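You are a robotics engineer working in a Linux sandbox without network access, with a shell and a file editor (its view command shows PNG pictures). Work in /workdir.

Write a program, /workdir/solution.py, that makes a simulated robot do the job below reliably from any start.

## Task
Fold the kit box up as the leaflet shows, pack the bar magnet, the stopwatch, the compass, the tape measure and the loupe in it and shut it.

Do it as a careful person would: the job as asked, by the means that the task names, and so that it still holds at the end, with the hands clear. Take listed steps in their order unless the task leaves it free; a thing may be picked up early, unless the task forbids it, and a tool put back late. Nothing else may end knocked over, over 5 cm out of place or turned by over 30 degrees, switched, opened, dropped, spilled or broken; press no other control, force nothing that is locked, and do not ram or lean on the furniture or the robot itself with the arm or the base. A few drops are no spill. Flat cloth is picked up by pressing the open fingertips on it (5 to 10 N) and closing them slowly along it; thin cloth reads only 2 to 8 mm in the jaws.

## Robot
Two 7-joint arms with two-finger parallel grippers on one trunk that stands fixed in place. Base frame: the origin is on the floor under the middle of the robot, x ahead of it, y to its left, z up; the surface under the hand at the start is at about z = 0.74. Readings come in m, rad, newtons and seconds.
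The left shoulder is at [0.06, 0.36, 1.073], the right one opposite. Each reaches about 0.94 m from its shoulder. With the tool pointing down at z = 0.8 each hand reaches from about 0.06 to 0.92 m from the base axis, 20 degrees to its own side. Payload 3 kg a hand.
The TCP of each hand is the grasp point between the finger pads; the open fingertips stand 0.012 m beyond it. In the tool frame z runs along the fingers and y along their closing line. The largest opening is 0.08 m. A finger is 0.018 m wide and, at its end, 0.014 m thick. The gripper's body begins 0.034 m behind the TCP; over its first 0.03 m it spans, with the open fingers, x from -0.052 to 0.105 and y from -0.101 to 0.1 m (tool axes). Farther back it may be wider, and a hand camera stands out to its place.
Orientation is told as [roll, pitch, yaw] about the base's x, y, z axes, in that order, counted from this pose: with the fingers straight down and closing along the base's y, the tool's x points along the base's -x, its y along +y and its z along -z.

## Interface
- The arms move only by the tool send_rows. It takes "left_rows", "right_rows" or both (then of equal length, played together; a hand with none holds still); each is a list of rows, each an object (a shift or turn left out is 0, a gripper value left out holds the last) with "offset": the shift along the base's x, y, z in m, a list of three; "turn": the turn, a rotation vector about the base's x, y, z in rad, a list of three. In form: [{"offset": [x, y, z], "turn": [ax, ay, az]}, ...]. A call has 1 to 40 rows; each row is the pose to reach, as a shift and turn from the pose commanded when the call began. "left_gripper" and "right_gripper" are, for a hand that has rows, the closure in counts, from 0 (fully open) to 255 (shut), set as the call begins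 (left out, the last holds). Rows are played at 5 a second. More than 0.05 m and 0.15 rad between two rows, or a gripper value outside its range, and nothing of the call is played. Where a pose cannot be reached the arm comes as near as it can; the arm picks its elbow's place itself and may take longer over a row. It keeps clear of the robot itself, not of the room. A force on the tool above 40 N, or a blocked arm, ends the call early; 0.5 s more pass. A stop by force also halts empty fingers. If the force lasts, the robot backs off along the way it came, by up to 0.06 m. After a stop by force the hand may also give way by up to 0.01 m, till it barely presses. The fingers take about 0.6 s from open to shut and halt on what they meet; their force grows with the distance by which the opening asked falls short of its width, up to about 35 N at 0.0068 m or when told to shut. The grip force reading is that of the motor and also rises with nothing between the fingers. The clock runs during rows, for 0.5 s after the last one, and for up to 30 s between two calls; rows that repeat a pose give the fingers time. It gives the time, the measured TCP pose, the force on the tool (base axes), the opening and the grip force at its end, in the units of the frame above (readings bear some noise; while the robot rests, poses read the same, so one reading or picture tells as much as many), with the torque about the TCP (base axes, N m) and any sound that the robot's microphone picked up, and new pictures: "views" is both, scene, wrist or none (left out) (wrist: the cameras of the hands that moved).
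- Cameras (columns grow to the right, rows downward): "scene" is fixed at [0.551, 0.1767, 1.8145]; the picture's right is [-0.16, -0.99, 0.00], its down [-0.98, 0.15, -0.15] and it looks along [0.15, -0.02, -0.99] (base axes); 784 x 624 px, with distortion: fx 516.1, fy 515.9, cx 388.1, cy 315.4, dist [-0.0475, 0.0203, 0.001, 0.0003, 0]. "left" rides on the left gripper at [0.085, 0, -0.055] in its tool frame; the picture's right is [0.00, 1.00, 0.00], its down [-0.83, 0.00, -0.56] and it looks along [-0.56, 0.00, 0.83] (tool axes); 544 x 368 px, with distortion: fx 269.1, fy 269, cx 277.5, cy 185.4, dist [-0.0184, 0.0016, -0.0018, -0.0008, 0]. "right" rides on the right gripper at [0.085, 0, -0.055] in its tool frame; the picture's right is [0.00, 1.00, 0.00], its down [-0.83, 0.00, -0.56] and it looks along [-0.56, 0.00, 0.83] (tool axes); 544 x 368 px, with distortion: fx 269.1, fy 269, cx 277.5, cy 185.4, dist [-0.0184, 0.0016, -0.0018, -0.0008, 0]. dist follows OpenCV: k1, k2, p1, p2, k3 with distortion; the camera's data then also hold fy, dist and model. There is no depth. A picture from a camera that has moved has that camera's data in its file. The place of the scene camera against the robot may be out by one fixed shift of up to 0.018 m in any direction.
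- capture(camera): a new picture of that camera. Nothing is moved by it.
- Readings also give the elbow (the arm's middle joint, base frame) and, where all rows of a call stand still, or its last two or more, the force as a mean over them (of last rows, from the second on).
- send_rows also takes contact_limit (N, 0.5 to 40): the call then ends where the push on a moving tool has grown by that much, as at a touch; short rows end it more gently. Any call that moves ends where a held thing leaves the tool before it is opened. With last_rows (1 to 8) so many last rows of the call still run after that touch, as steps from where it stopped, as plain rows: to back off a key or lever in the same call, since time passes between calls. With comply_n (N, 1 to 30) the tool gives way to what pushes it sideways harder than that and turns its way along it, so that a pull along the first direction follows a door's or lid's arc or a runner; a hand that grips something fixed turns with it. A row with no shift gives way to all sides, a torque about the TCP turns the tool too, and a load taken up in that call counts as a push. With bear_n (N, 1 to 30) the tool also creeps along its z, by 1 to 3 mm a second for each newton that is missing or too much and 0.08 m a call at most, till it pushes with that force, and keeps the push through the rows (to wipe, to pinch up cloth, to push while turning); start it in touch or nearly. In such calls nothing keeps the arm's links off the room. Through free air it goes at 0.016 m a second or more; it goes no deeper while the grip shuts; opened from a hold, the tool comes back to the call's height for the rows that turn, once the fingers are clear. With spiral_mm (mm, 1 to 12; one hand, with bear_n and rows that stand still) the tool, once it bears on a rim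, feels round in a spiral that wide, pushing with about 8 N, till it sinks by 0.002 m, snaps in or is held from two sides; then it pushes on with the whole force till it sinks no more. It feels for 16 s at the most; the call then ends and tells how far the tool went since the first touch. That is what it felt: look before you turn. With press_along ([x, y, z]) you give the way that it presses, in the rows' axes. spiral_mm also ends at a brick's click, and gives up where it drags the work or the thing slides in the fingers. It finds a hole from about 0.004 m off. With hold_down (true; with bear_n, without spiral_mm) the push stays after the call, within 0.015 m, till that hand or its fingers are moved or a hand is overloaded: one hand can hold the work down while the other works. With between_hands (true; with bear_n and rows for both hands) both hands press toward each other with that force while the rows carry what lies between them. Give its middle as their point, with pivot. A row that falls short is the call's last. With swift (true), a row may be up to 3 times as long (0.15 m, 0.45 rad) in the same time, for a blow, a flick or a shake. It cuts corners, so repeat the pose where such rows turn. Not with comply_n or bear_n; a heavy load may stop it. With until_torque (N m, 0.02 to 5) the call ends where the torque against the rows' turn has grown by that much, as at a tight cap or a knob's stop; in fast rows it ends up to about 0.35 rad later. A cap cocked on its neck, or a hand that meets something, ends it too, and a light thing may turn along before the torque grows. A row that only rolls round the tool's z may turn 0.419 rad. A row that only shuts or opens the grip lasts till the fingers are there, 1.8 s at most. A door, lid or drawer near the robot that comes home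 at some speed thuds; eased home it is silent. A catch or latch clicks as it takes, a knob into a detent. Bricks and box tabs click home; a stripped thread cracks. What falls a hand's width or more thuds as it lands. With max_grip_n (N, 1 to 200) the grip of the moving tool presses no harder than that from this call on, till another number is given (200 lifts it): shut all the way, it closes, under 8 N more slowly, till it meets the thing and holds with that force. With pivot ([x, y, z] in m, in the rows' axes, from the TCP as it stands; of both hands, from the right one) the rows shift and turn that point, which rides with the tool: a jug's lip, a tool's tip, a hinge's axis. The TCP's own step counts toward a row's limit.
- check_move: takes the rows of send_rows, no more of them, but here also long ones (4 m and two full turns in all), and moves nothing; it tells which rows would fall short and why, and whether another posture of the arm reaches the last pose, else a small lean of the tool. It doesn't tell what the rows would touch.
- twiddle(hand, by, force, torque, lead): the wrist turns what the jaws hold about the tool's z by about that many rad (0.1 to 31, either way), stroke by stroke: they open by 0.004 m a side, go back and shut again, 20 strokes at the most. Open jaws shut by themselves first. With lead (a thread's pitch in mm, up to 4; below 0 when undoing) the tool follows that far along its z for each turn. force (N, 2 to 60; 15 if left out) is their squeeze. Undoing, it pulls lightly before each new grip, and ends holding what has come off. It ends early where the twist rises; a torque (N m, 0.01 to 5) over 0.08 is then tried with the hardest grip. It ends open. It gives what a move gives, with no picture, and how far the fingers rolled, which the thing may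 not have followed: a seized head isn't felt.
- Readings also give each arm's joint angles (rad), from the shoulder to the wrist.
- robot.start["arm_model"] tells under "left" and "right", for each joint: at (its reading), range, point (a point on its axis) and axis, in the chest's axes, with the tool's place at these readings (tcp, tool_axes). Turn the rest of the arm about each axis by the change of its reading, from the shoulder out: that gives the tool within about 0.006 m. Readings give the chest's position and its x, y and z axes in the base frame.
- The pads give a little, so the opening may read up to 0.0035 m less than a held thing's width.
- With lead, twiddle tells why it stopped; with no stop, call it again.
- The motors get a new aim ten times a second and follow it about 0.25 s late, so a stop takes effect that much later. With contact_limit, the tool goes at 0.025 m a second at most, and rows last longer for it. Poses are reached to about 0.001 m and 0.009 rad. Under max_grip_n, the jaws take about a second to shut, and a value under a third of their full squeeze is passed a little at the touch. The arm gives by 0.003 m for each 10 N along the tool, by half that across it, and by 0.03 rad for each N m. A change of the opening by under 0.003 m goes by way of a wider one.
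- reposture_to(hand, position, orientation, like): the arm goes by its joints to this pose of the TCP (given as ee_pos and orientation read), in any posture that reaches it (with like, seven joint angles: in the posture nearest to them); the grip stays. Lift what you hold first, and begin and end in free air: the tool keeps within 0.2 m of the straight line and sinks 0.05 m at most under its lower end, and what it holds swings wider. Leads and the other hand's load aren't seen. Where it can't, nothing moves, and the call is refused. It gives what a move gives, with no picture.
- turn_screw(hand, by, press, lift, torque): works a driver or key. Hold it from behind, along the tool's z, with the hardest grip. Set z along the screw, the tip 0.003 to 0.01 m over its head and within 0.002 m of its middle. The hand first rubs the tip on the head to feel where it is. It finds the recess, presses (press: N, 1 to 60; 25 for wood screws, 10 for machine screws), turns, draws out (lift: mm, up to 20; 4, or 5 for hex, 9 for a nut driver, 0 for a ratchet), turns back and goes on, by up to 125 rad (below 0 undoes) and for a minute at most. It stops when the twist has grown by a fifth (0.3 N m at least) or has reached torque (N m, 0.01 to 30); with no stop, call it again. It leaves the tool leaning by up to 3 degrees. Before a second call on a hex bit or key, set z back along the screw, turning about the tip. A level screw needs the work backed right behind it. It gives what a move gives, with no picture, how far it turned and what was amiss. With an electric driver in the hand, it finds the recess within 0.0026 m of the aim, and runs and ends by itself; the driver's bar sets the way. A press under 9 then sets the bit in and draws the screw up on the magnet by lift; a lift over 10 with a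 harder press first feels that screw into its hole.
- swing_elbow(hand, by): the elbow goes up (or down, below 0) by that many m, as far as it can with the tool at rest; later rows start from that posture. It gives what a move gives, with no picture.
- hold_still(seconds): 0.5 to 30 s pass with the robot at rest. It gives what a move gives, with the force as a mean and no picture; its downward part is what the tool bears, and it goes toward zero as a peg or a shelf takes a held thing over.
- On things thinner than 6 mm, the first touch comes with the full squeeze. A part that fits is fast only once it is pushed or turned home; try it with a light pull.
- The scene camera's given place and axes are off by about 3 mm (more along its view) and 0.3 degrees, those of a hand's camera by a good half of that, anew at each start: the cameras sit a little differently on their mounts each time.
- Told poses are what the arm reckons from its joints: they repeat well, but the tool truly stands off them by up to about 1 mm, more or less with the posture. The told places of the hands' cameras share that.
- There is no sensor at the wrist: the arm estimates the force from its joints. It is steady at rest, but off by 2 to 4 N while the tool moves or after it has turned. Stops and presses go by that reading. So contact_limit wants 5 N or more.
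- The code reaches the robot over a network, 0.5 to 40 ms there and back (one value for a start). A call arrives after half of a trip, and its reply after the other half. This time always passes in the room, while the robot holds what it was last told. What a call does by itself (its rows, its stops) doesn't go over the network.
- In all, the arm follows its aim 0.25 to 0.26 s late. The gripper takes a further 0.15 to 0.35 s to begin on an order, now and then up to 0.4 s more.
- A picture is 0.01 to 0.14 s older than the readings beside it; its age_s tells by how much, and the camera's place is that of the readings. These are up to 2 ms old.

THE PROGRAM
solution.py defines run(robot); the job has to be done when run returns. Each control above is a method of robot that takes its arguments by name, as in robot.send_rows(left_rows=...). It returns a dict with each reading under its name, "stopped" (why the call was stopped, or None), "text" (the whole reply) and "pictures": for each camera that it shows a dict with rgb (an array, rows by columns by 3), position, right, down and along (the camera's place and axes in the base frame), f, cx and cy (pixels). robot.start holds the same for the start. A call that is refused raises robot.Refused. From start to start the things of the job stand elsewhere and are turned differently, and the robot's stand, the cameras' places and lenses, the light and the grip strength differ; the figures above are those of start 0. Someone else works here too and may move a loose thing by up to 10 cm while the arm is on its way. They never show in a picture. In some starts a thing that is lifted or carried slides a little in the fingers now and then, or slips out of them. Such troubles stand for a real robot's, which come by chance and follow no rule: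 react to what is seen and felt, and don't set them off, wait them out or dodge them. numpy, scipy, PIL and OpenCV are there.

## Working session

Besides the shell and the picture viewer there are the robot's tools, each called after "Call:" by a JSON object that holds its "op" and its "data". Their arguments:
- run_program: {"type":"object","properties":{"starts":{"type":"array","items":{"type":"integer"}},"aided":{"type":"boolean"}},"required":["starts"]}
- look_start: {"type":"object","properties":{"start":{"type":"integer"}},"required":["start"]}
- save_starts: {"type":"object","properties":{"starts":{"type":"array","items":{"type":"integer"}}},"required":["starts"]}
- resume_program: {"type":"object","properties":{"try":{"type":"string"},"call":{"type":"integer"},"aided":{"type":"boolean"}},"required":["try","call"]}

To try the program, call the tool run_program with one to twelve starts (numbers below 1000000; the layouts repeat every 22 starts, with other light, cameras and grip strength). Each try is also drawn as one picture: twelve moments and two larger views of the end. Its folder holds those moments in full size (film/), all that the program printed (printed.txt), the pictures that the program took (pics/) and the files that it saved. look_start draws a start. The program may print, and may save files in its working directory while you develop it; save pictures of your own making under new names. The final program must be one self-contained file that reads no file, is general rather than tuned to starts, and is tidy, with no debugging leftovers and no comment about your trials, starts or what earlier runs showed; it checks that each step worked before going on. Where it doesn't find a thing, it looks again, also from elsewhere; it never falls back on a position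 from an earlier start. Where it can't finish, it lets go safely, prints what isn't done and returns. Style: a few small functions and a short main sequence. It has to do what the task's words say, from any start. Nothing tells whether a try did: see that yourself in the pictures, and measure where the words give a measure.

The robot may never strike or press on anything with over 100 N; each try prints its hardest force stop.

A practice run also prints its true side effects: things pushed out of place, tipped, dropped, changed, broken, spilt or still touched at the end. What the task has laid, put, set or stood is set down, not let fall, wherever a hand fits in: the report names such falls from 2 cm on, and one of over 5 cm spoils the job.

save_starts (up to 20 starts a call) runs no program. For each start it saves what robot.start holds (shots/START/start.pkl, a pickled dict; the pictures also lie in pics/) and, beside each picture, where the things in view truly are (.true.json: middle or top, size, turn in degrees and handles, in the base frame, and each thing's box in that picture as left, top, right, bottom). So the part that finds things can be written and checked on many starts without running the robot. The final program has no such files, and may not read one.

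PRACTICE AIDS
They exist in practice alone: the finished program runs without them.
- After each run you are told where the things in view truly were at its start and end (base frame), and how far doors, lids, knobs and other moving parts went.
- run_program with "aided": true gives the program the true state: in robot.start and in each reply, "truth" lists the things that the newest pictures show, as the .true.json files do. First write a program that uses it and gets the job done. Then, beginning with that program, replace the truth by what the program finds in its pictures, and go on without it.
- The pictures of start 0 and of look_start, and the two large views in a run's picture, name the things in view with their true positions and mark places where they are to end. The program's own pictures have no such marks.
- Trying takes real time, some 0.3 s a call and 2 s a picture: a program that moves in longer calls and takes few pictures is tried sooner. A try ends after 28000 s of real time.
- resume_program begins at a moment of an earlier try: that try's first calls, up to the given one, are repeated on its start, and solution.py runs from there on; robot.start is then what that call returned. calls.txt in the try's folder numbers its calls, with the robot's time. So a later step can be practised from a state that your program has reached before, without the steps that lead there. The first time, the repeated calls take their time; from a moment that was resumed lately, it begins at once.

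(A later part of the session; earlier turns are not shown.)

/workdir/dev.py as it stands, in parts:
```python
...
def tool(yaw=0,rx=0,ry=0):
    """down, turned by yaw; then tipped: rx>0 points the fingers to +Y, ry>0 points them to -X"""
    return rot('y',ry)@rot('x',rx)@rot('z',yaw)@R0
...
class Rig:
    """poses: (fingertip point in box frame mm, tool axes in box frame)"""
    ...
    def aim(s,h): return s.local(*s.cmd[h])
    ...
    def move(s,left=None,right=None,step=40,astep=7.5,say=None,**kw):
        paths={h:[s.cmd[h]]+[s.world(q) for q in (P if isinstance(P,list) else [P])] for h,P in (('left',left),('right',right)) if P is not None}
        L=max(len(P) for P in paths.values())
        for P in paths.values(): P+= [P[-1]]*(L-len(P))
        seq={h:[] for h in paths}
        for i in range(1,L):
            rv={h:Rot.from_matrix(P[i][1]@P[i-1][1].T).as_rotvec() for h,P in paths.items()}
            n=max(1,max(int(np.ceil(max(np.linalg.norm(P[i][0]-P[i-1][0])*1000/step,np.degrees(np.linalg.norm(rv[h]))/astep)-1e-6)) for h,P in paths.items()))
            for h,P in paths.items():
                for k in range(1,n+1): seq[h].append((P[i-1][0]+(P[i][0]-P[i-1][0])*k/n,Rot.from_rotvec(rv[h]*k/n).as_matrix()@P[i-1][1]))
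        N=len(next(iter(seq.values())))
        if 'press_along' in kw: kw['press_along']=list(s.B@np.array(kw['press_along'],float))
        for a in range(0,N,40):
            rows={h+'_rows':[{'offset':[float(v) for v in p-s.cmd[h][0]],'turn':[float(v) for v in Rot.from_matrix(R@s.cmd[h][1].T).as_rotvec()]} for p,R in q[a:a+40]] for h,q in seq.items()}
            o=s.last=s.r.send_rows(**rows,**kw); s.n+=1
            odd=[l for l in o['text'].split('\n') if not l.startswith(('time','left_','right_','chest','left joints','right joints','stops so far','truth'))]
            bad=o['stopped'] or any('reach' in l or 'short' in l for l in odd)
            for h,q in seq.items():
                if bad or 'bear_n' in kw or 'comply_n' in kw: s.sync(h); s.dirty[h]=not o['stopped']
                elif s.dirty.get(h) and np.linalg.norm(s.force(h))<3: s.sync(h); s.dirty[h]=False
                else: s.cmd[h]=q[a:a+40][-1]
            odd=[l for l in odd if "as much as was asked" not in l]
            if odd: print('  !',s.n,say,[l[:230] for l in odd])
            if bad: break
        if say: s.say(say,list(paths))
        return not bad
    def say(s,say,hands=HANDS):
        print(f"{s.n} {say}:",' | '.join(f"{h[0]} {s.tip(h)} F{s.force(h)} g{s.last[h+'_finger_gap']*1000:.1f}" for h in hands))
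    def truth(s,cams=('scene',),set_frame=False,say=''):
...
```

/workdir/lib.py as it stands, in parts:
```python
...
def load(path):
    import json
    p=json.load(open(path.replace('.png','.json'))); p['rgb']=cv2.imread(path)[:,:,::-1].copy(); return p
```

```bash
cd /workdir; cat > e1.py <<'EOF'
def run(robot):
    g=Rig(robot); g.truth(set_frame=True)
    g.move(right=[g.aim('right')]*8,bear_n=25,press_along=(0,0,-1),hold_down=True,say='hold')
    for tilt,bias,rate in ((2,6,0),(2,6,1.5),(2,8,0)):
        print('--',tilt,bias,rate)
        def at(x,z,t=tilt):
            LH=tool(0,ry=t); return (np.array([x,35,z])+8.8*LH[:,0],LH)   # leading tip edge at (x,z)
        g.move(left=at(-146,40),left_gripper=255)
        g.move(left=at(-142,5),step=10)
        z=1.1
        x=-138
        g.move(left=[at(x-3,z)]+[at(x+bias,z)]*3,step=0.8,say='press')
        def arc(a): b=np.radians(a); return at(x+bias+51.6*(1-np.cos(b)),z+51.6*np.sin(b),tilt-rate*min(a,15))
        g.move(left=[arc(a) for a in np.arange(2,22,2)],say='lift',views='both'); T=g.truth((None,))
        if T['kit box right side']['now']>10: break
        p,R=g.aim('left')
        g.move(left=(p+(-15,0,0),R)); g.truth(('scene',),True)
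    for a0,a1 in ((20,35),(35,50)):
        g.move(left=[arc(a) for a in np.arange(a0+3,a1+1,3)],say='lift',views='both'); T=g.truth((None,))
    p,R=g.aim('left')
    g.move(left=(p+(-35,0,0),R),step=5); g.truth(('scene',))
    robot.hold_still(seconds=20); g.truth(('scene',))
EOF
cat dev.py e1.py > solution.py
```

```text
(no output)
```

Call:
{"op": "resume_program", "data": {"try": "runs/005_start0", "call": 7, "aided": true}}

```text
start 0: the program ran to its end; ended at 59 s after 18 calls; force stops 0; side effects: kit box is still touched; picture: runs/013_start0/film.png
truly, at the start (base frame, m): kit box middle [0.732, 0.029, 0.741], turned 177.0 degrees; bar magnet middle [0.75, 0.37, 0.748], turned -79.0 degrees; kit box inside top [0.732, 0.027, 0.743], turned 177.0 degrees; stopwatch middle [0.815, -0.362, 0.748], turned -69.0 degrees; compass middle [0.585, 0.304, 0.748], turned -109.0 degrees; tape measure middle [0.905, 0.254, 0.749], turned -109.0 degrees; loupe middle [0.684, -0.37, 0.751], turned -77.0 degrees; kit box right lid wing middle [0.62, -0.179, 0.741], turned to 0.0 degrees (shut 90.0, open 0.0); kit box lid flap middle [0.717, -0.278, 0.741], turned to 0.0 degrees (shut 90.0, open 0.0); kit box lid middle [0.722, -0.18, 0.741], turned to 0.0 degrees (shut 90.0, open 0.0); kit box right back ear middle [0.615, -0.073, 0.741], turned to 0.0 degrees (shut 90.0, open 0.0); kit box left lid wing middle [0.824, -0.188, 0.741], turned to 0.0 degrees (shut 90.0, open 0.0); kit box back wall middle [0.727, -0.078, 0.741], turned to -0.0 degrees (shut 90.0, open 0.0); kit box right front ear middle [0.625, 0.142, 0.741], turned to -0.0 degrees (shut 90.0, open 0.0); kit box left back ear middle [0.839, -0.083, 0.741], turned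 to 0.0 degrees (shut 90.0, open 0.0); kit box inner wall middle [0.74, 0.193, 0.741], turned to -0.0 degrees (shut 90.0, open 0.0)
truly, at the end (base frame, m): kit box middle [0.681, 0.031, 0.741], turned 175.0 degrees; bar magnet middle [0.75, 0.37, 0.748], turned -79.0 degrees; kit box inside top [0.681, 0.029, 0.743], turned 175.0 degrees; stopwatch middle [0.815, -0.362, 0.748], turned -69.0 degrees; compass middle [0.585, 0.304, 0.748], turned -109.0 degrees; tape measure middle [0.905, 0.254, 0.749], turned -109.0 degrees; loupe middle [0.684, -0.37, 0.751], turned -77.0 degrees; kit box back wall middle [0.673, -0.076, 0.742], turned to 0.3 degrees (shut 90.0, open 0.0); kit box right side middle [0.569, 0.04, 0.742], turned to 0.1 degrees (shut 90.0, open 0.0); kit box right front ear middle [0.578, 0.147, 0.742], turned to -0.0 degrees (shut 90.0, open 0.0); kit box right back ear middle [0.561, -0.067, 0.742], turned to 0.2 degrees (shut 90.0, open 0.0); kit box left back ear middle [0.784, -0.084, 0.742], turned to 0.2 degrees (shut 90.0, open 0.0); kit box left side middle [0.793, 0.022, 0.742], turned to 0.2 degrees (shut 90.0, open 0.0); kit box lid middle [0.665, -0.178, 0.742], turned to -0.3 degrees (shut 90.0, open 0.0); kit box front wall middle [0.69, 0.138, 0.742], turned to 0.1 degrees (shut 90.0, open 0.0); kit box left lid wing middle [0.766, -0.189, 0.742], turned to 0.0 degrees (shut 90.0, open 0.0)
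truly, parts that move: kit box right lid wing turns from 90 (shut) to 0 (open) degrees: 0 at the start, 0 to 0 on the way, 0 at the end; kit box lid flap turns from 90 (shut) to 0 (open) degrees: 0 at the start, 0 to 0 on the way, 0 at the end; kit box lid turns from 90 (shut) to 0 (open) degrees: 0 at the start, -0.3 to 0 on the way, -0.3 at the end; kit box right back ear turns from 90 (shut) to 0 (open) degrees: 0 at the start, 0 to 0.2 on the way, 0.2 at the end; kit box left lid wing turns from 90 (shut) to 0 (open) degrees: 0 at the start, 0 to 0 on the way, 0 at the end; kit box back wall turns from 90 (shut) to 0 (open) degrees: -0 at the start, -0 to 0.3 on the way, 0.3 at the end; kit box right front ear turns from 90 (shut) to 0 (open) degrees: -0 at the start, -0 to -0 on the way, -0 at the end; kit box left back ear turns from 90 (shut) to 0 (open) degrees: 0 at the start, 0 to 0.2 on the way, 0.2 at the end
   T  box [0.677, 0.031, 0.741] yaw -3.5 tilt 0 
2 hold: r [-11.  -59.8   5.6] F[-3.9 -4.2 25.2] g79.7
-- 2 6 0
5 press: l [-145.1   35.     1.4] F[-12.1   0.3   6.2] g0.0
6 lift: l [-137.2   34.8   19.2] F[-0.5  0.2  1.1] g0.0
   T  box [0.679, 0.031, 0.741] yaw -3.9 tilt 0 
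   T  box [0.679, 0.031, 0.741] yaw -3.9 tilt 0 
-- 2 6 1.5
11 press: l [-145.3   34.7    1.6] F[-16.1   1.6   6.2] g0.0
12 lift: l [-139.6   35.5   13.9] F[-10.3   0.5  -0.5] g0.0
   T  box [0.682, 0.031, 0.741] yaw -4.7 tilt 0 nS=15
13 lift: l [-131.1   35.2   27. ] F[ 0.5 -0.6  0.6] g0.0
   T  box [0.682, 0.031, 0.741] yaw -4.8 tilt 0 
14 lift: l [-122.    34.4   36.8] F[-0.7  0.1  0.4] g0.0
   T  box [0.682, 0.031, 0.741] yaw -4.8 tilt 0 
   T  box [0.682, 0.031, 0.741] yaw -4.8 tilt 0 
   T  box [0.681, 0.031, 0.741] yaw -4.3 tilt 0
```

```bash
cd /workdir
cat > e1.py <<'EOF'
def nearpose(phi,beta=60,s=12,Y=40,off=0):
    ph,b=np.radians(phi),np.radians(beta)
    u=np.array([-np.cos(ph),0,np.sin(ph)]); n=np.array([-np.sin(ph),0,-np.cos(ph)]); H=np.array([-86.6,Y,2.5])
    d=np.array([-np.cos(b),0,np.sin(b)])
    e=H+51.6*u+1.5*n-s*(d if phi<beta else u)
    R=tool(0,ry=-(90-beta))
    return (e+(8.8+off)*R[:,0],R)
def run(robot):
    g=Rig(robot); g.truth(set_frame=True)
    p,R=g.aim('right'); RH=tool(90,rx=20)
    g.move(right=(p+(0,0,15),R),step=5)
    g.move(right=((40,-60,20),RH)); g.move(right=((40,-60,9),RH),step=4)
    g.move(right=((40,-60,0),RH),contact_limit=6,step=0.7,say='touch')
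    g.move(right=[g.aim('right')]*5,bear_n=10,press_along=(0,0,-1),say='bear')
    p,R=g.aim('right')
    g.move(right=(p+(-80,0,0),R),step=10,bear_n=10,press_along=(0,0,-1),say='drag')
    g.truth(set_frame=True)
    g.move(right=[g.aim('right')]*5,bear_n=20,press_along=(0,0,-1),hold_down=True,say='hold')
    p,R=nearpose(0,off=8)
    g.move(left=(p+(0,0,70),R),left_gripper=255)
    g.move(left=(p,R),step=10,say='under')
    a0=0
    for a in (30,60,90,110,125):
        g.move(left=[nearpose(x) for x in np.arange(a0,a+1,5)]+[nearpose(a)]*3,step=5,say=f'at{a}',views='both'); g.truth((None,))
        a0=max(0,a-55)
        g.move(left=[nearpose(x) for x in np.arange(a,a0-1,-5)]+[nearpose(a0,off=4)]*3,step=5,say='back',views='both'); g.truth((None,))
    robot.hold_still(seconds=30); g.truth(('scene','left'))
EOF
cat dev.py e1.py > solution.py
```

```text
(no output)
```

Call:
{"op": "resume_program", "data": {"try": "runs/005_start0", "call": 7, "aided": true}}

```text
start 0: the program ran to its end; ended at 80 s after 24 calls; force stops 0; side effects: none; picture: runs/014_start0/film.png
truly, at the start (base frame, m): kit box middle [0.732, 0.029, 0.741], turned 177.0 degrees; bar magnet middle [0.75, 0.37, 0.748], turned -79.0 degrees; kit box inside top [0.732, 0.027, 0.743], turned 177.0 degrees; stopwatch middle [0.815, -0.362, 0.748], turned -69.0 degrees; compass middle [0.585, 0.304, 0.748], turned -109.0 degrees; tape measure middle [0.905, 0.254, 0.749], turned -109.0 degrees; loupe middle [0.684, -0.37, 0.751], turned -77.0 degrees; kit box right lid wing middle [0.62, -0.179, 0.741], turned to 0.0 degrees (shut 90.0, open 0.0); kit box lid flap middle [0.717, -0.278, 0.741], turned to 0.0 degrees (shut 90.0, open 0.0); kit box lid middle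 [0.722, -0.18, 0.741], turned to 0.0 degrees (shut 90.0, open 0.0); kit box right back ear middle [0.615, -0.073, 0.741], turned to 0.0 degrees (shut 90.0, open 0.0); kit box left lid wing middle [0.824, -0.188, 0.741], turned to 0.0 degrees (shut 90.0, open 0.0); kit box back wall middle [0.727, -0.078, 0.741], turned to -0.0 degrees (shut 90.0, open 0.0); kit box right front ear middle [0.625, 0.142, 0.741], turned to -0.0 degrees (shut 90.0, open 0.0); kit box left back ear middle [0.839, -0.083, 0.741], turned to 0.0 degrees (shut 90.0, open 0.0); kit box inner wall middle [0.74, 0.193, 0.741], turned to -0.0 degrees (shut 90.0, open 0.0)
truly, at the end (base frame, m): kit box middle [0.619, 0.032, 0.742], turned 174.0 degrees; bar magnet middle [0.75, 0.37, 0.748], turned -79.0 degrees; kit box inside top [0.619, 0.03, 0.743], turned 174.0 degrees; stopwatch middle [0.815, -0.362, 0.748], turned -69.0 degrees; compass middle [0.585, 0.304, 0.748], turned -109.0 degrees; tape measure middle [0.905, 0.254, 0.749], turned -109.0 degrees; loupe middle [0.684, -0.37, 0.751], turned -77.0 degrees; kit box back wall middle [0.608, -0.075, 0.742], turned to -0.0 degrees (shut 90.0, open 0.0); kit box right side middle [0.507, 0.044, 0.742], turned to 1.1 degrees (shut 90.0, open 0.0); kit box right front ear middle [0.519, 0.151, 0.742], turned to -0.0 degrees (shut 90.0, open 0.0); kit box left back ear middle [0.719, -0.086, 0.742], turned to 1.3 degrees (shut 90.0, open 0.0); kit box left side middle [0.73, 0.02, 0.742], turned to 0.2 degrees (shut 90.0, open 0.0); kit box right back ear middle [0.496, -0.062, 0.742], turned to 0.1 degrees (shut 90.0, open 0.0); kit box lid middle [0.597, -0.176, 0.741], turned to 0.0 degrees (shut 90.0, open 0.0); kit box front wall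 middle [0.63, 0.139, 0.742], turned to 0.1 degrees (shut 90.0, open 0.0); kit box wall top middle [0.633, 0.167, 0.742], turned to -0.0 degrees (shut 90.0, open 0.0)
truly, parts that move: kit box right lid wing turns from 90 (shut) to 0 (open) degrees: 0 at the start, 0 to 0 on the way, 0 at the end; kit box lid flap turns from 90 (shut) to 0 (open) degrees: 0 at the start, 0 to 0 on the way, 0 at the end; kit box lid turns from 90 (shut) to 0 (open) degrees: 0 at the start, -0.1 to 0 on the way, 0 at the end; kit box right back ear turns from 90 (shut) to 0 (open) degrees: 0 at the start, 0 to 0.1 on the way, 0.1 at the end; kit box left lid wing turns from 90 (shut) to 0 (open) degrees: 0 at the start, 0 to 0.2 on the way, 0.2 at the end; kit box back wall turns from 90 (shut) to 0 (open) degrees: -0 at the start, -0 to 0.1 on the way, -0 at the end; kit box right front ear turns from 90 (shut) to 0 (open) degrees: -0 at the start, -0 to -0 on the way, -0 at the end; kit box left back ear turns from 90 (shut) to 0 (open) degrees: 0 at the start, 0 to 1.3 on the way, 1.3 at the end
 the arm was blocked (forearm on something outside); the commanded pose is now the measured one']
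13 back: l [-140.2   38.6   -7.4] F[-0.9  0.1  0.4] g0.0
   T  box [0.612, 0.036, 0.741] yaw -5.2 tilt 0 nS=2 fBE=1
  ! 14 at60 ['the left forearm leant on something, up to 26 N', 'stopped in row 2 (left hand): the arm was blocked; the commanded pose is now the measured one']
14 at60: l [-140.1   37.3   -7.4] F[-0.4 -1.   1.1] g0.0
   T  box [0.613, 0.036, 0.741] yaw -5.2 tilt 0 nS=1 fBE=1
  ! 15 back ['the left forearm leant on something, up to 34 N', 'hardest press of base, trunk or arm so far: 33 N', 'stopped in row 4 (left hand): the arm was blocked (forearm on something outside); the commanded pose is now the measured one']
15 back: l [-135.3   35.6    2.8] F[-1.2 -0.  -0.5] g0.0
   T  box [0.619, 0.032, 0.742] yaw -6.1 tilt 0 nS=1 fBE=1
  ! 16 at90 ['the left forearm leant on something, up to 10 N', 'hardest press of base, trunk or arm so far: 33 N', 'stopped in row 4 (left hand): the arm was blocked; the commanded pose is now the measured one']
16 at90: l [-138.3   37.5   -4.1] F[-0.2 -1.1  2.1] g0.0
   T  box [0.619, 0.032, 0.742] yaw -6.1 tilt 0 nS=1 fBE=1
  ! 17 back ['the left forearm leant on something, up to 36 N', 'hardest press of base, trunk or arm so far: 35 N', 'stopped in row 2 (left hand): the arm was blocked (forearm on something outside); the commanded pose is now the measured one']
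17 back: l [-136.6   35.6   -1. ] F[0.  0.  0.1] g0.0
   T  box [0.619, 0.032, 0.742] yaw -6.1 tilt 0 nS=1 fBE=1
  ! 18 at110 ['the left forearm leant on something, up to 36 N', 'hardest press of base, trunk or arm so far: 35 N', 'stopped in row 4 (left hand): the arm was blocked (forearm on something outside); the commanded pose is now the measured one']
18 at110: l [-134.9   33.3    9.9] F[-0.1 -1.2  0.4] g0.0
   T  box [0.619, 0.032, 0.742] yaw -6.1 tilt 0 nS=1 fBE=1
  ! 19 back ['hardest press of base, trunk or arm so far: 35 N']
19 back: l [-123.    40.1   27.3] F[ 0.4 -1.1  0.3] g0.0
   T  box [0.619, 0.032, 0.742] yaw -6.1 tilt 0 nS=1 fBE=1
  ! 20 at125 ['hardest press of base, trunk or arm so far: 35 N']
20 at125: l [-72.8  40.5  31.4] F[-1.3 -0.5  1.3] g0.0
   T  box [0.619, 0.032, 0.742] yaw -6.1 tilt 0 nS=1 fBE=1
  ! 21 back ['hardest press of base, trunk or arm so far: 35 N']
21 back: l [-112.9   39.9   33.1] F[ 1.4 -0.6  1.5] g0.0
   T  box [0.619, 0.032, 0.742] yaw -6.1 tilt 0 nS=1 fBE=1
   T  box [0.619, 0.032, 0.742] yaw -6.1 tilt 0 nS=1 fBE=1
```

```bash
cd /workdir; head -16 runs/014_start0/printed.txt | cut -c1-220; ls runs/014_start0/pics/*scene.png | tr '\n' ' '; python3 -c "
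import cv2,glob,numpy as np
f=sorted(glob.glob('runs/014_start0/pics/*scene.png'))
cv2.imwrite('tmp/a.png',np.hstack([cv2.imread(f[-9])[150:,200:],cv2.imread(f[-2])[150:,200:]]))"
```

```text
   T  box [0.677, 0.031, 0.741] yaw -3.5 tilt 0 
5 touch: r [ 38.  -61.3   6.1] F[-0.2 -0.6  0.1] g79.9
6 bear: r [ 38.2 -61.    5.9] F[-1.9 -2.   9.5] g79.7
7 drag: r [-40.1 -60.7   6. ] F[ 3.4 -0.4  9.1] g79.7
   T  box [0.611, 0.037, 0.741] yaw -4.8 tilt 0 
9 hold: r [ 27.6 -62.1   5.8] F[-0.  -3.3 20.5] g79.7
11 under: l [-146.8   40.   -18.2] F[-0.7 -1.3  1.5] g0.0
  ! 12 at30 ['the left forearm leant on something, up to 16 N', 'stopped in row 3 (left hand): the arm was blocked (forearm on something outside); the commanded pose is now the measured one']
12 at30: l [-141.3   39.3  -14.7] F[ 0.1 -1.1  1.1] g0.0
   T  box [0.61, 0.037, 0.741] yaw -4.3 tilt 0 
  ! 13 back ['the left forearm leant on something, up to 11 N', 'stopped in row 3 (left hand): the arm was blocked (forearm on something outside); the commanded pose is now the measured one']
13 back: l [-140.2   38.6   -7.4] F[-0.9  0.1  0.4] g0.0
   T  box [0.612, 0.036, 0.741] yaw -5.2 tilt 0 nS=2 fBE=1
  ! 14 at60 ['the left forearm leant on something, up to 26 N', 'stopped in row 2 (left hand): the arm was blocked; the commanded pose is now the measured one']
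14 at60: l [-140.1   37.3   -7.4] F[-0.4 -1.   1.1] g0.0
   T  box [0.613, 0.036, 0.741] yaw -5.2 tilt 0 nS=1 fBE=1
runs/014_start0/pics/011_scene.png runs/014_start0/pics/019_scene.png runs/014_start0/pics/024_scene.png runs/014_start0/pics/025_scene.png runs/014_start0/pics/026_scene.png runs/014_start0/pics/027_scene.png runs/014_start0/pics/028_scene.png runs/014_start0/pics/029_scene.png runs/014_start0/pics/030_scene.png runs/014_start0/pics/031_scene.png runs/014_start0/pics/032_scene.png runs/014_start0/pics/033_scene.png runs/014_start0/pics/036_scene.png 
```

View /workdir/tmp/a.png

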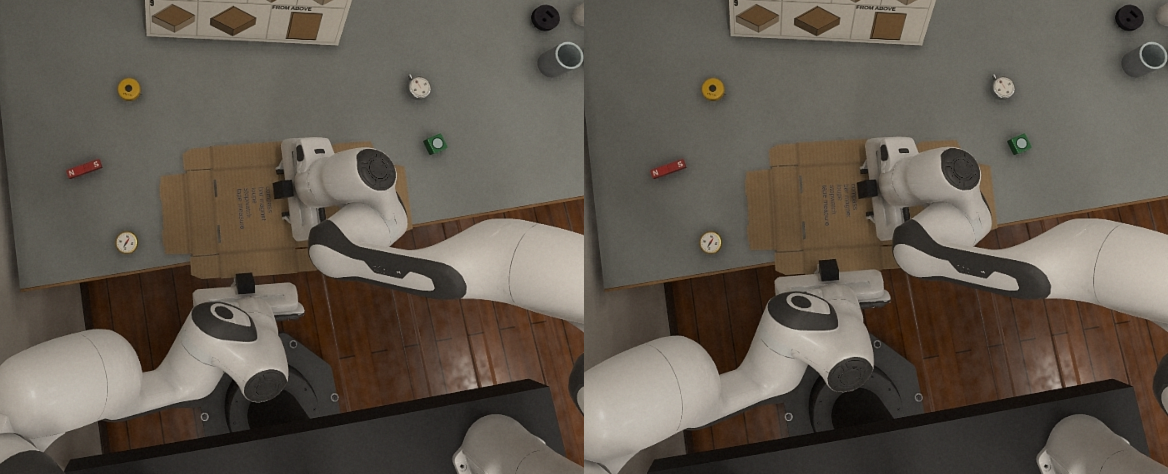

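```bash
cd /workdir; python3 -c "
import cv2,glob,numpy as np
f=sorted(glob.glob('runs/014_start0/pics/*left.png')); print(f[-11:])
cv2.imwrite('tmp/a.png',np.hstack([cv2.imread(f[-11])[::-1,::-1],cv2.imread(f[-5])[::-1,::-1],cv2.imread(f[-3])[::-1,::-1]]))"
```

```text
['runs/014_start0/pics/024_left.png', 'runs/014_start0/pics/025_left.png', 'runs/014_start0/pics/026_left.png', 'runs/014_start0/pics/027_left.png', 'runs/014_start0/pics/028_left.png', 'runs/014_start0/pics/029_left.png', 'runs/014_start0/pics/030_left.png', 'runs/014_start0/pics/031_left.png', 'runs/014_start0/pics/032_left.png', 'runs/014_start0/pics/033_left.png', 'runs/014_start0/pics/037_left.png']
```

View /workdir/tmp/a.png

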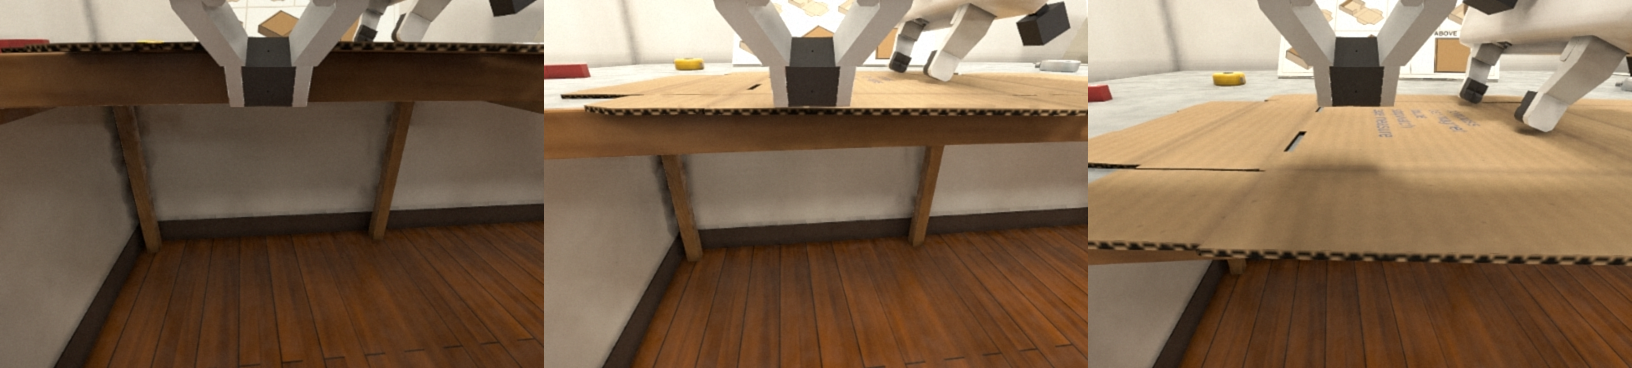

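```bash
cd /workdir; cat runs/014_start0/calls.txt | sed -n 5,22p | tr '\n' ';'; cat > e1.py <<'EOF'
def run(robot):
    print(robot.start['text'])
    g=Rig(robot); g.truth(set_frame=True)
    p,R=g.aim('left')
    for k in range(4):
        g.move(left=(p+(1*k,0,3*k+3),R),step=1,say='up',views='both'); g.truth((None,)); print(g.last['left_joint angles'],g.last['left_elbow'])
EOF
cat dev.py e1.py > solution.py
```

```text
5 8.0 s send_rows;6 8.0 s capture;7 9.2 s send_rows;8 9.2 s capture;9 10.3 s send_rows;10 11.2 s send_rows;11 12.4 s send_rows;12 14.0 s send_rows;13 15.5 s send_rows;14 17.6 s send_rows;15 17.6 s capture;16 19.2 s send_rows;17 22.4 s send_rows;18 24.4 s send_rows;19 26.2 s send_rows;20 27.3 s send_rows;21 29.0 s send_rows;22 31.1 s send_rows;
```

Call:
{"op": "resume_program", "data": {"try": "runs/014_start0", "call": 18, "aided": true}}

```text
start 0: the program ran to its end; ended at 30 s after 5 calls; force stops 0; side effects: none; picture: runs/015_start0/film.png
truly, at the start (base frame, m): kit box middle [0.732, 0.029, 0.741], turned 177.0 degrees; bar magnet middle [0.75, 0.37, 0.748], turned -79.0 degrees; kit box inside top [0.732, 0.027, 0.743], turned 177.0 degrees; stopwatch middle [0.815, -0.362, 0.748], turned -69.0 degrees; compass middle [0.585, 0.304, 0.748], turned -109.0 degrees; tape measure middle [0.905, 0.254, 0.749], turned -109.0 degrees; loupe middle [0.684, -0.37, 0.751], turned -77.0 degrees; kit box right lid wing middle [0.62, -0.179, 0.741], turned to 0.0 degrees (shut 90.0, open 0.0); kit box lid flap middle [0.717, -0.278, 0.741], turned to 0.0 degrees (shut 90.0, open 0.0); kit box lid middle [0.722, -0.18, 0.741], turned to 0.0 degrees (shut 90.0, open 0.0); kit box right back ear middle [0.615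, -0.073, 0.741], turned to 0.0 degrees (shut 90.0, open 0.0); kit box left lid wing middle [0.824, -0.188, 0.741], turned to 0.0 degrees (shut 90.0, open 0.0); kit box back wall middle [0.727, -0.078, 0.741], turned to -0.0 degrees (shut 90.0, open 0.0); kit box right front ear middle [0.625, 0.142, 0.741], turned to -0.0 degrees (shut 90.0, open 0.0); kit box left back ear middle [0.839, -0.083, 0.741], turned to 0.0 degrees (shut 90.0, open 0.0); kit box inner wall middle [0.74, 0.193, 0.741], turned to -0.0 degrees (shut 90.0, open 0.0)
truly, at the end (base frame, m): kit box middle [0.611, 0.037, 0.741], turned 175.0 degrees; bar magnet middle [0.75, 0.37, 0.748], turned -79.0 degrees; kit box inside top [0.611, 0.035, 0.743], turned 175.0 degrees; stopwatch middle [0.815, -0.362, 0.748], turned -69.0 degrees; compass middle [0.585, 0.304, 0.748], turned -109.0 degrees; tape measure middle [0.905, 0.254, 0.749], turned -109.0 degrees; loupe middle [0.684, -0.37, 0.751], turned -77.0 degrees; kit box back wall middle [0.602, -0.07, 0.742], turned to 0.0 degrees (shut 90.0, open 0.0); kit box right side middle [0.499, 0.045, 0.742], turned to 0.2 degrees (shut 90.0, open 0.0); kit box right front ear middle [0.508, 0.153, 0.742], turned to -0.0 degrees (shut 90.0, open 0.0); kit box left back ear middle [0.714, -0.079, 0.742], turned to 0.2 degrees (shut 90.0, open 0.0); kit box left side middle [0.723, 0.028, 0.742], turned to 0.2 degrees (shut 90.0, open 0.0); kit box right back ear middle [0.491, -0.061, 0.742], turned to 0.1 degrees (shut 90.0, open 0.0); kit box lid middle [0.594, -0.172, 0.742], turned to -0.0 degrees (shut 90.0, open 0.0); kit box left lid wing middle [0.695, -0.183, 0.742], turned to 0.0 degrees (shut 90.0, open 0.0); kit box front wall middle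 [0.619, 0.143, 0.742], turned to 0.1 degrees (shut 90.0, open 0.0)
truly, parts that move: kit box right lid wing turns from 90 (shut) to 0 (open) degrees: 0 at the start, 0 to 0 on the way, 0 at the end; kit box lid flap turns from 90 (shut) to 0 (open) degrees: 0 at the start, 0 to 0 on the way, 0 at the end; kit box lid turns from 90 (shut) to 0 (open) degrees: 0 at the start, -0.1 to 0 on the way, -0 at the end; kit box right back ear turns from 90 (shut) to 0 (open) degrees: 0 at the start, 0 to 0.1 on the way, 0.1 at the end; kit box left lid wing turns from 90 (shut) to 0 (open) degrees: 0 at the start, 0 to 0 on the way, 0 at the end; kit box back wall turns from 90 (shut) to 0 (open) degrees: -0 at the start, -0 to 0.1 on the way, 0 at the end; kit box right front ear turns from 90 (shut) to 0 (open) degrees: -0 at the start, -0 to -0 on the way, -0 at the end; kit box left back ear turns from 90 (shut) to 0 (open) degrees: 0 at the start, 0 to 0.2 on the way, 0.2 at the end
time: 24.4
left_ee_pos: [0.4622, 0.0893, 0.7322]
left_orientation: [0.002, -0.522, -0.088]
left_wrist_force: [-0.8, -1.2, 1.5]
left_moment: [-0.18, 0.14, -0.01]
left_finger_gap: 0.0
left_gripper_force: 25.7
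left_joint angles: [-0.511, 0.974, 0.96, 2.389, -2.217, 0.883, 2.066]
left_elbow: [0.3439, 0.4421, 1.211]
right_ee_pos: [0.6328, -0.0314, 0.7572]
right_orientation: [0.0, -0.353, 1.512]
right_wrist_force: [1.0, -1.6, 21.4]
right_still pressing with: 20
right_moment: [-0.18, 0.49, 0.09]
right_finger_gap: 0.0797
right_gripper_force: 0.0
right_joint angles: [0.019, 0.866, 0.475, 1.855, -0.086, 0.346, -1.117]
right_elbow: [0.348, -0.3169, 1.2219]
left joints allow a turn about the tool's z of: [6.283, -0.349]
chest position: [-0.0005, -0.0, 1.073]
chest axes: [[1.0, 0.0, 0.0005], [0.0, 1.0, 0.0001], [-0.0005, -0.0001, 1.0]]
   T  box [0.611, 0.037, 0.741] yaw -4.8 tilt 0 
  ! 2 up ['the left forearm leant on something, up to 13 N', 'stopped in row 3 (left hand): the arm was blocked (forearm on something outside); the commanded pose is now the measured one']
2 up: l [-146.    40.3  -17. ] F[-0.8 -1.   1.6] g0.0
   T  box [0.61, 0.037, 0.741] yaw -4.3 tilt 0 
[-0.545, 1.005, 0.984, 2.396, -2.224, 0.911, 2.042] [0.3452, 0.4521, 1.2041]
  ! 3 up ['the left forearm leant on something, up to 27 N', 'stopped in row 2 (left hand): the arm was blocked (forearm on something outside); the commanded pose is now the measured one']
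3 up: l [-146.9   38.   -15.7] F[-0.7 -0.7  1.1] g0.0
   T  box [0.611, 0.037, 0.741] yaw -4.7 tilt 0 
[-0.503, 0.958, 0.96, 2.391, -2.21, 0.876, 2.072] [0.3431, 0.4381, 1.216]
  ! 4 up ['the left forearm leant on something, up to 15 N', 'stopped in row 4 (left hand): the arm was blocked (forearm on something outside); the commanded pose is now the measured one']
4 up: l [-146.9   37.   -13.6] F[-0.4 -1.1  0.8] g0.0
   T  box [0.611, 0.037, 0.741] yaw -4.7 tilt 0 
[-0.55, 1.009, 0.998, 2.402, -2.218, 0.922, 2.032] [0.345, 0.4528, 1.2041]
  ! 5 up ['the left forearm leant on something, up to 28 N', 'stopped in row 2 (left hand): the arm was blocked; the commanded pose is now the measured one']
5 up: l [-147.1   34.8  -11.7] F[ 2.  -0.1  1.7] g0.0
   T  box [0.611, 0.037, 0.741] yaw -4.7 tilt 0 
[-0.524, 0.979, 0.986, 2.398, -2.211, 0.902, 2.051] [0.3431, 0.4441, 1.2121]
```

```bash
cd /workdir; cat > kin.py <<'EOF'
"""offline Panda model (world frame, m)"""
import numpy as np, pickle
from scipy.spatial.transform import Rotation as Rot
from scipy.optimize import least_squares
AM=pickle.load(open('/workdir/shots/0/start.pkl','rb'))['arm_model']
CH=np.array([0,0,1.073])
def rodr(a,t):
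    Kx=np.array([[0,-a[2],a[1]],[a[2],0,-a[0]],[-a[1],a[0],0]])
    return np.eye(3)+np.sin(t)*Kx+(1-np.cos(t))*Kx@Kx
def fk(h,q):
    m=AM[h]; R=np.eye(3); t=np.zeros(3); pts=[]; axs=[]
    for i in range(7):
        a=np.array(m['axis'][i]); a/=np.linalg.norm(a); p=np.array(m['point'][i])
        pts.append(R@p+t+CH); axs.append(R@a)
        Ri=rodr(a,q[i]-m['at'][i]); t=t+R@(p-Ri@p); R=R@Ri
    return R@np.array(m['tcp'])+t+CH, R@np.array(m['tool_axes']).T, np.array(pts), np.array(axs)
def ik(h,p,R,q0=None,w=0.003):
    m=AM[h]; lo,hi=np.array(m['range']).T
    q0=np.array(m['at'] if q0 is None else q0)
    def f(q):
        P,Q,_,_=fk(h,q)
        return np.r_[(P-p)*10,Rot.from_matrix(Q@R.T).as_rotvec(),w*(q-q0)]
    r=least_squares(f,np.clip(q0,lo+1e-3,hi-1e-3),bounds=(lo,hi))
    return r.x,np.linalg.norm(r.fun[:3])*100,np.degrees(np.linalg.norm(r.fun[3:6]))
EOF
python3 -c "
from kin import *
np.set_printoptions(precision=3,suppress=True)
for h,q in (('left',[-0.511, 0.974, 0.96, 2.389, -2.217, 0.883, 2.066]),('right',[0.019, 0.866, 0.475, 1.855, -0.086, 0.346, -1.117])):
    P,R,pts,axs=fk(h,q); print(P); print(np.c_[pts,axs])
"
```

```text
[0.463 0.089 0.732]
[[ 0.06   0.36   1.073  0.     0.    -1.   ]
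 [ 0.06   0.36   1.073 -0.489  0.872  0.   ]
 [ 0.288  0.488  1.251 -0.721 -0.405 -0.562]
 [ 0.344  0.442  1.211  0.121  0.725 -0.678]
 [ 0.403  0.172  0.933  0.061  0.676  0.735]
 [ 0.403  0.172  0.933  0.718 -0.541  0.438]
 [ 0.413  0.093  0.819 -0.497  0.042  0.867]]
[ 0.633 -0.031  0.757]
[[ 0.06  -0.36   1.073  0.     0.     1.   ]
 [ 0.06  -0.36   1.073 -0.019  1.     0.   ]
 [ 0.301 -0.355  1.278  0.762  0.015  0.648]
 [ 0.347 -0.317  1.222 -0.313  0.883  0.348]
 [ 0.548 -0.134  0.938  0.331  0.445 -0.832]
 [ 0.548 -0.134  0.938 -0.389  0.868  0.31 ]
 [ 0.631 -0.065  0.851  0.02   0.344 -0.939]]
```

```bash
cd /workdir
python3 - <<'EOF'
s=open('dev.py').read()
s=s.replace("""g{s.last[h+'_finger_gap']*1000:.1f}" for""","""g{s.last[h+'_finger_gap']*1000:.1f} e{s.last[h+'_elbow'][1]:.2f}" for""")
s=s.replace("'stops so far','truth'","'stops so far','truth','hardest press'")
open('dev.py','w').write(s)
EOF
cat > e1.py <<'EOF'
def nearpose(phi,beta=72,s=12,Y=40,off=0):
    ph,b=np.radians(phi),np.radians(beta)
    u=np.array([-np.cos(ph),0,np.sin(ph)]); n=np.array([-np.sin(ph),0,-np.cos(ph)]); H=np.array([-86.6,Y,2.5])
    d=np.array([-np.cos(b),0,np.sin(b)])
    e=H+51.6*u+1.5*n-s*(d if phi<beta else u)
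    R=tool(0,ry=-(90-beta))
    return (e+(8.8+off)*R[:,0],R)
def run(robot):
    g=Rig(robot); g.truth(set_frame=True)
    p,R=nearpose(0,off=8)
    g.move(left=(p+(0,0,70),R),left_gripper=255,say='over')
    g.last=robot.swing_elbow(hand='left',by=0.05); g.say('swung'); print(g.last['left_elbow'])
    g.move(left=(p,R),step=10,say='under')
    a0=0
    for a in (30,60,90,110,125):
        g.move(left=[nearpose(x) for x in np.arange(a0,a+1,5)]+[nearpose(a)]*3,step=5,say=f'at{a}',views='both'); g.truth((None,))
        a0=max(0,a-55)
        g.move(left=[nearpose(x) for x in np.arange(a,a0-1,-5)]+[nearpose(a0,off=4)]*3,step=5,say='back',views='both'); g.truth((None,))
    robot.hold_still(seconds=30); g.truth(('scene','left'))
EOF
cat dev.py e1.py > solution.py
```

```text
(no output)
```

Call:
{"op": "resume_program", "data": {"try": "runs/014_start0", "call": 16, "aided": true}}

```text
start 0: the program ran to its end; ended at 91 s after 17 calls; force stops 0; side effects: kit box is still touched; kit box right side is still touched; picture: runs/016_start0/film.png
truly, at the start (base frame, m): kit box middle [0.732, 0.029, 0.741], turned 177.0 degrees; bar magnet middle [0.75, 0.37, 0.748], turned -79.0 degrees; kit box inside top [0.732, 0.027, 0.743], turned 177.0 degrees; stopwatch middle [0.815, -0.362, 0.748], turned -69.0 degrees; compass middle [0.585, 0.304, 0.748], turned -109.0 degrees; tape measure middle [0.905, 0.254, 0.749], turned -109.0 degrees; loupe middle [0.684, -0.37, 0.751], turned -77.0 degrees; kit box right lid wing middle [0.62, -0.179, 0.741], turned to 0.0 degrees (shut 90.0, open 0.0); kit box lid flap middle [0.717, -0.278, 0.741], turned to 0.0 degrees (shut 90.0, open 0.0); kit box lid middle [0.722, -0.18, 0.741],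 turned to 0.0 degrees (shut 90.0, open 0.0); kit box right back ear middle [0.615, -0.073, 0.741], turned to 0.0 degrees (shut 90.0, open 0.0); kit box left lid wing middle [0.824, -0.188, 0.741], turned to 0.0 degrees (shut 90.0, open 0.0); kit box back wall middle [0.727, -0.078, 0.741], turned to -0.0 degrees (shut 90.0, open 0.0); kit box right front ear middle [0.625, 0.142, 0.741], turned to -0.0 degrees (shut 90.0, open 0.0); kit box left back ear middle [0.839, -0.083, 0.741], turned to 0.0 degrees (shut 90.0, open 0.0); kit box inner wall middle [0.74, 0.193, 0.741], turned to -0.0 degrees (shut 90.0, open 0.0)
truly, at the end (base frame, m): kit box middle [0.613, 0.037, 0.741], turned 175.0 degrees; bar magnet middle [0.75, 0.37, 0.748], turned -79.0 degrees; kit box inside top [0.613, 0.035, 0.743], turned 175.0 degrees; stopwatch middle [0.815, -0.362, 0.748], turned -69.0 degrees; compass middle [0.585, 0.304, 0.748], turned -109.0 degrees; tape measure middle [0.905, 0.254, 0.749], turned -109.0 degrees; loupe middle [0.684, -0.37, 0.751], turned -77.0 degrees; kit box right side middle [0.515, 0.046, 0.764], turned to 63.1 degrees (shut 90.0, open 0.0); kit box back wall middle [0.603, -0.07, 0.741], turned to 0.1 degrees (shut 90.0, open 0.0); kit box right front ear middle [0.526, 0.153, 0.764], turned to -0.0 degrees (shut 90.0, open 0.0); kit box left back ear middle [0.714, -0.08, 0.742], turned to 1.3 degrees (shut 90.0, open 0.0); kit box left side middle [0.725, 0.026, 0.742], turned to 0.2 degrees (shut 90.0, open 0.0); kit box right back ear middle [0.505, -0.06, 0.764], turned to 0.1 degrees (shut 90.0, open 0.0); kit box front wall middle [0.623, 0.143, 0.742], turned to 0.1 degrees (shut 90.0, open 0.0); kit box lid middle [0.593, -0.172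, 0.742], turned to -0.1 degrees (shut 90.0, open 0.0); kit box wall top middle [0.626, 0.172, 0.742], turned to -0.0 degrees (shut 90.0, open 0.0)
truly, parts that move: kit box right lid wing turns from 90 (shut) to 0 (open) degrees: 0 at the start, 0 to 0 on the way, 0 at the end; kit box lid flap turns from 90 (shut) to 0 (open) degrees: 0 at the start, 0 to 0 on the way, 0 at the end; kit box lid turns from 90 (shut) to 0 (open) degrees: 0 at the start, -0.2 to 0 on the way, -0.1 at the end; kit box right back ear turns from 90 (shut) to 0 (open) degrees: 0 at the start, 0 to 0.1 on the way, 0.1 at the end; kit box left lid wing turns from 90 (shut) to 0 (open) degrees: 0 at the start, 0 to 0 on the way, 0 at the end; kit box back wall turns from 90 (shut) to 0 (open) degrees: -0 at the start, -0 to 3.2 on the way, 0.1 at the end; kit box right front ear turns from 90 (shut) to 0 (open) degrees: -0 at the start, -0 to -0 on the way, -0 at the end; kit box left back ear turns from 90 (shut) to 0 (open) degrees: 0 at the start, 0 to 3 on the way, 1.3 at the end
   T  box [0.611, 0.037, 0.741] yaw -4.8 tilt 0 
2 over: l [-149.6   40.6   54.3] F[-0.5 -0.4  0.6] g0.0 e0.26
2 swung: l [-150.4   40.3   54.5] F[-0.9 -0.5  0.5] g0.0 e0.26 | r [ 27.6 -62.3   5.7] F[ 1.6 -1.1 20.5] g79.7 e-0.32
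[0.2201, 0.262, 1.3399]
3 under: l [-149.4   40.2  -15.5] F[-0.5 -0.6  0.8] g0.0 e0.15
4 at30: l [-138.9   40.8   11. ] F[-8.1  0.6 -2.4] g0.0 e0.22
   T  box [0.613, 0.037, 0.746] yaw -5.2 tilt 3 nS=17 fBE=3 BW=3
5 back: l [-146.2   40.2  -14.7] F[-0.5 -0.4 -1.2] g0.0 e0.16
   T  box [0.613, 0.037, 0.741] yaw -5.2 tilt 0 nS=3 fBE=1
6 at60: l [-120.9   40.5   33.8] F[-9.6  2.4  5.4] g0.0 e0.24
   T  box [0.614, 0.037, 0.741] yaw -5.6 tilt 0 nS=53 fBE=1
7 back: l [-146.1   39.8  -10. ] F[-0.7 -0.5  0.9] g0.0 e0.17
   T  box [0.614, 0.037, 0.741] yaw -5.6 tilt 0 nS=25
8 at90: l [-97.8  39.8  38.3] F[-4.9 -1.1  1.3] g0.0 e0.24
   T  box [0.614, 0.037, 0.741] yaw -5.6 tilt 0 nS=83
9 back: l [-137.7   40.1   15.4] F[ 0.  -1.3  1. ] g0.0 e0.20
   T  box [0.614, 0.037, 0.741] yaw -5.6 tilt 0 nS=42
10 at110: l [-83.   39.8  38. ] F[-3.8 -1.2  2.1] g0.0 e0.25
   T  box [0.613, 0.037, 0.741] yaw -5.2 tilt 0 nS=105
11 back: l [-125.2   40.    27.8] F[-0.1 -0.7  0.3] g0.0 e0.22
   T  box [0.613, 0.037, 0.741] yaw -5.2 tilt 0 nS=54 fBE=1
12 at125: l [-73.6  39.5  34.3] F[-4.4  0.8  5.1] g0.0 e0.24
   T  box [0.613, 0.037, 0.741] yaw -5.2 tilt 0 nS=120
13 back: l [-113.6   40.    34.5] F[-0.5  0.1  0.2] g0.0 e0.24
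   T  box [0.613, 0.037, 0.741] yaw -5.2 tilt 0 nS=63 fBE=1
   T  box [0.613, 0.037, 0.741] yaw -5.6 tilt 0 nS=63 fBE=1
```

```bash
cd /workdir
cat > e1.py <<'EOF'
def nearpose(phi,beta=72,s=12,Y=40,off=0):
    ph,b=np.radians(phi),np.radians(beta)
    u=np.array([-np.cos(ph),0,np.sin(ph)]); n=np.array([-np.sin(ph),0,-np.cos(ph)]); H=np.array([-86.6,Y,2.5])
    d=np.array([-np.cos(b),0,np.sin(b)])
    e=H+51.6*u+1.5*n-s*(d if phi<beta else u)
    R=tool(0,ry=-(90-beta))
    return (e+(8.8+off)*R[:,0],R)
def run(robot):
    g=Rig(robot); g.truth(set_frame=True)
    def back(a):
        g.move(left=[nearpose(x,off=3) for x in np.arange(a,49,-10)]+[nearpose(50,off=4)]*2,step=8,views='both'); g.truth((None,),say='rest')
    back(60)
    for a,hold in ((120,20),(120,0),(140,0),(160,0),(175,0)):
        g.move(left=[nearpose(x,off=-2) for x in np.arange(60,a+1,5)]+[nearpose(a,off=-2)]*3,step=5,say=f'at{a}',views='both'); g.truth((None,))
        if hold: robot.hold_still(seconds=hold)
        back(a)
EOF
cat dev.py e1.py > solution.py; tail -3 runs/016_start0/calls.txt
```

```text
31 91.3 s hold_still
32 91.3 s capture
33 91.3 s capture
```

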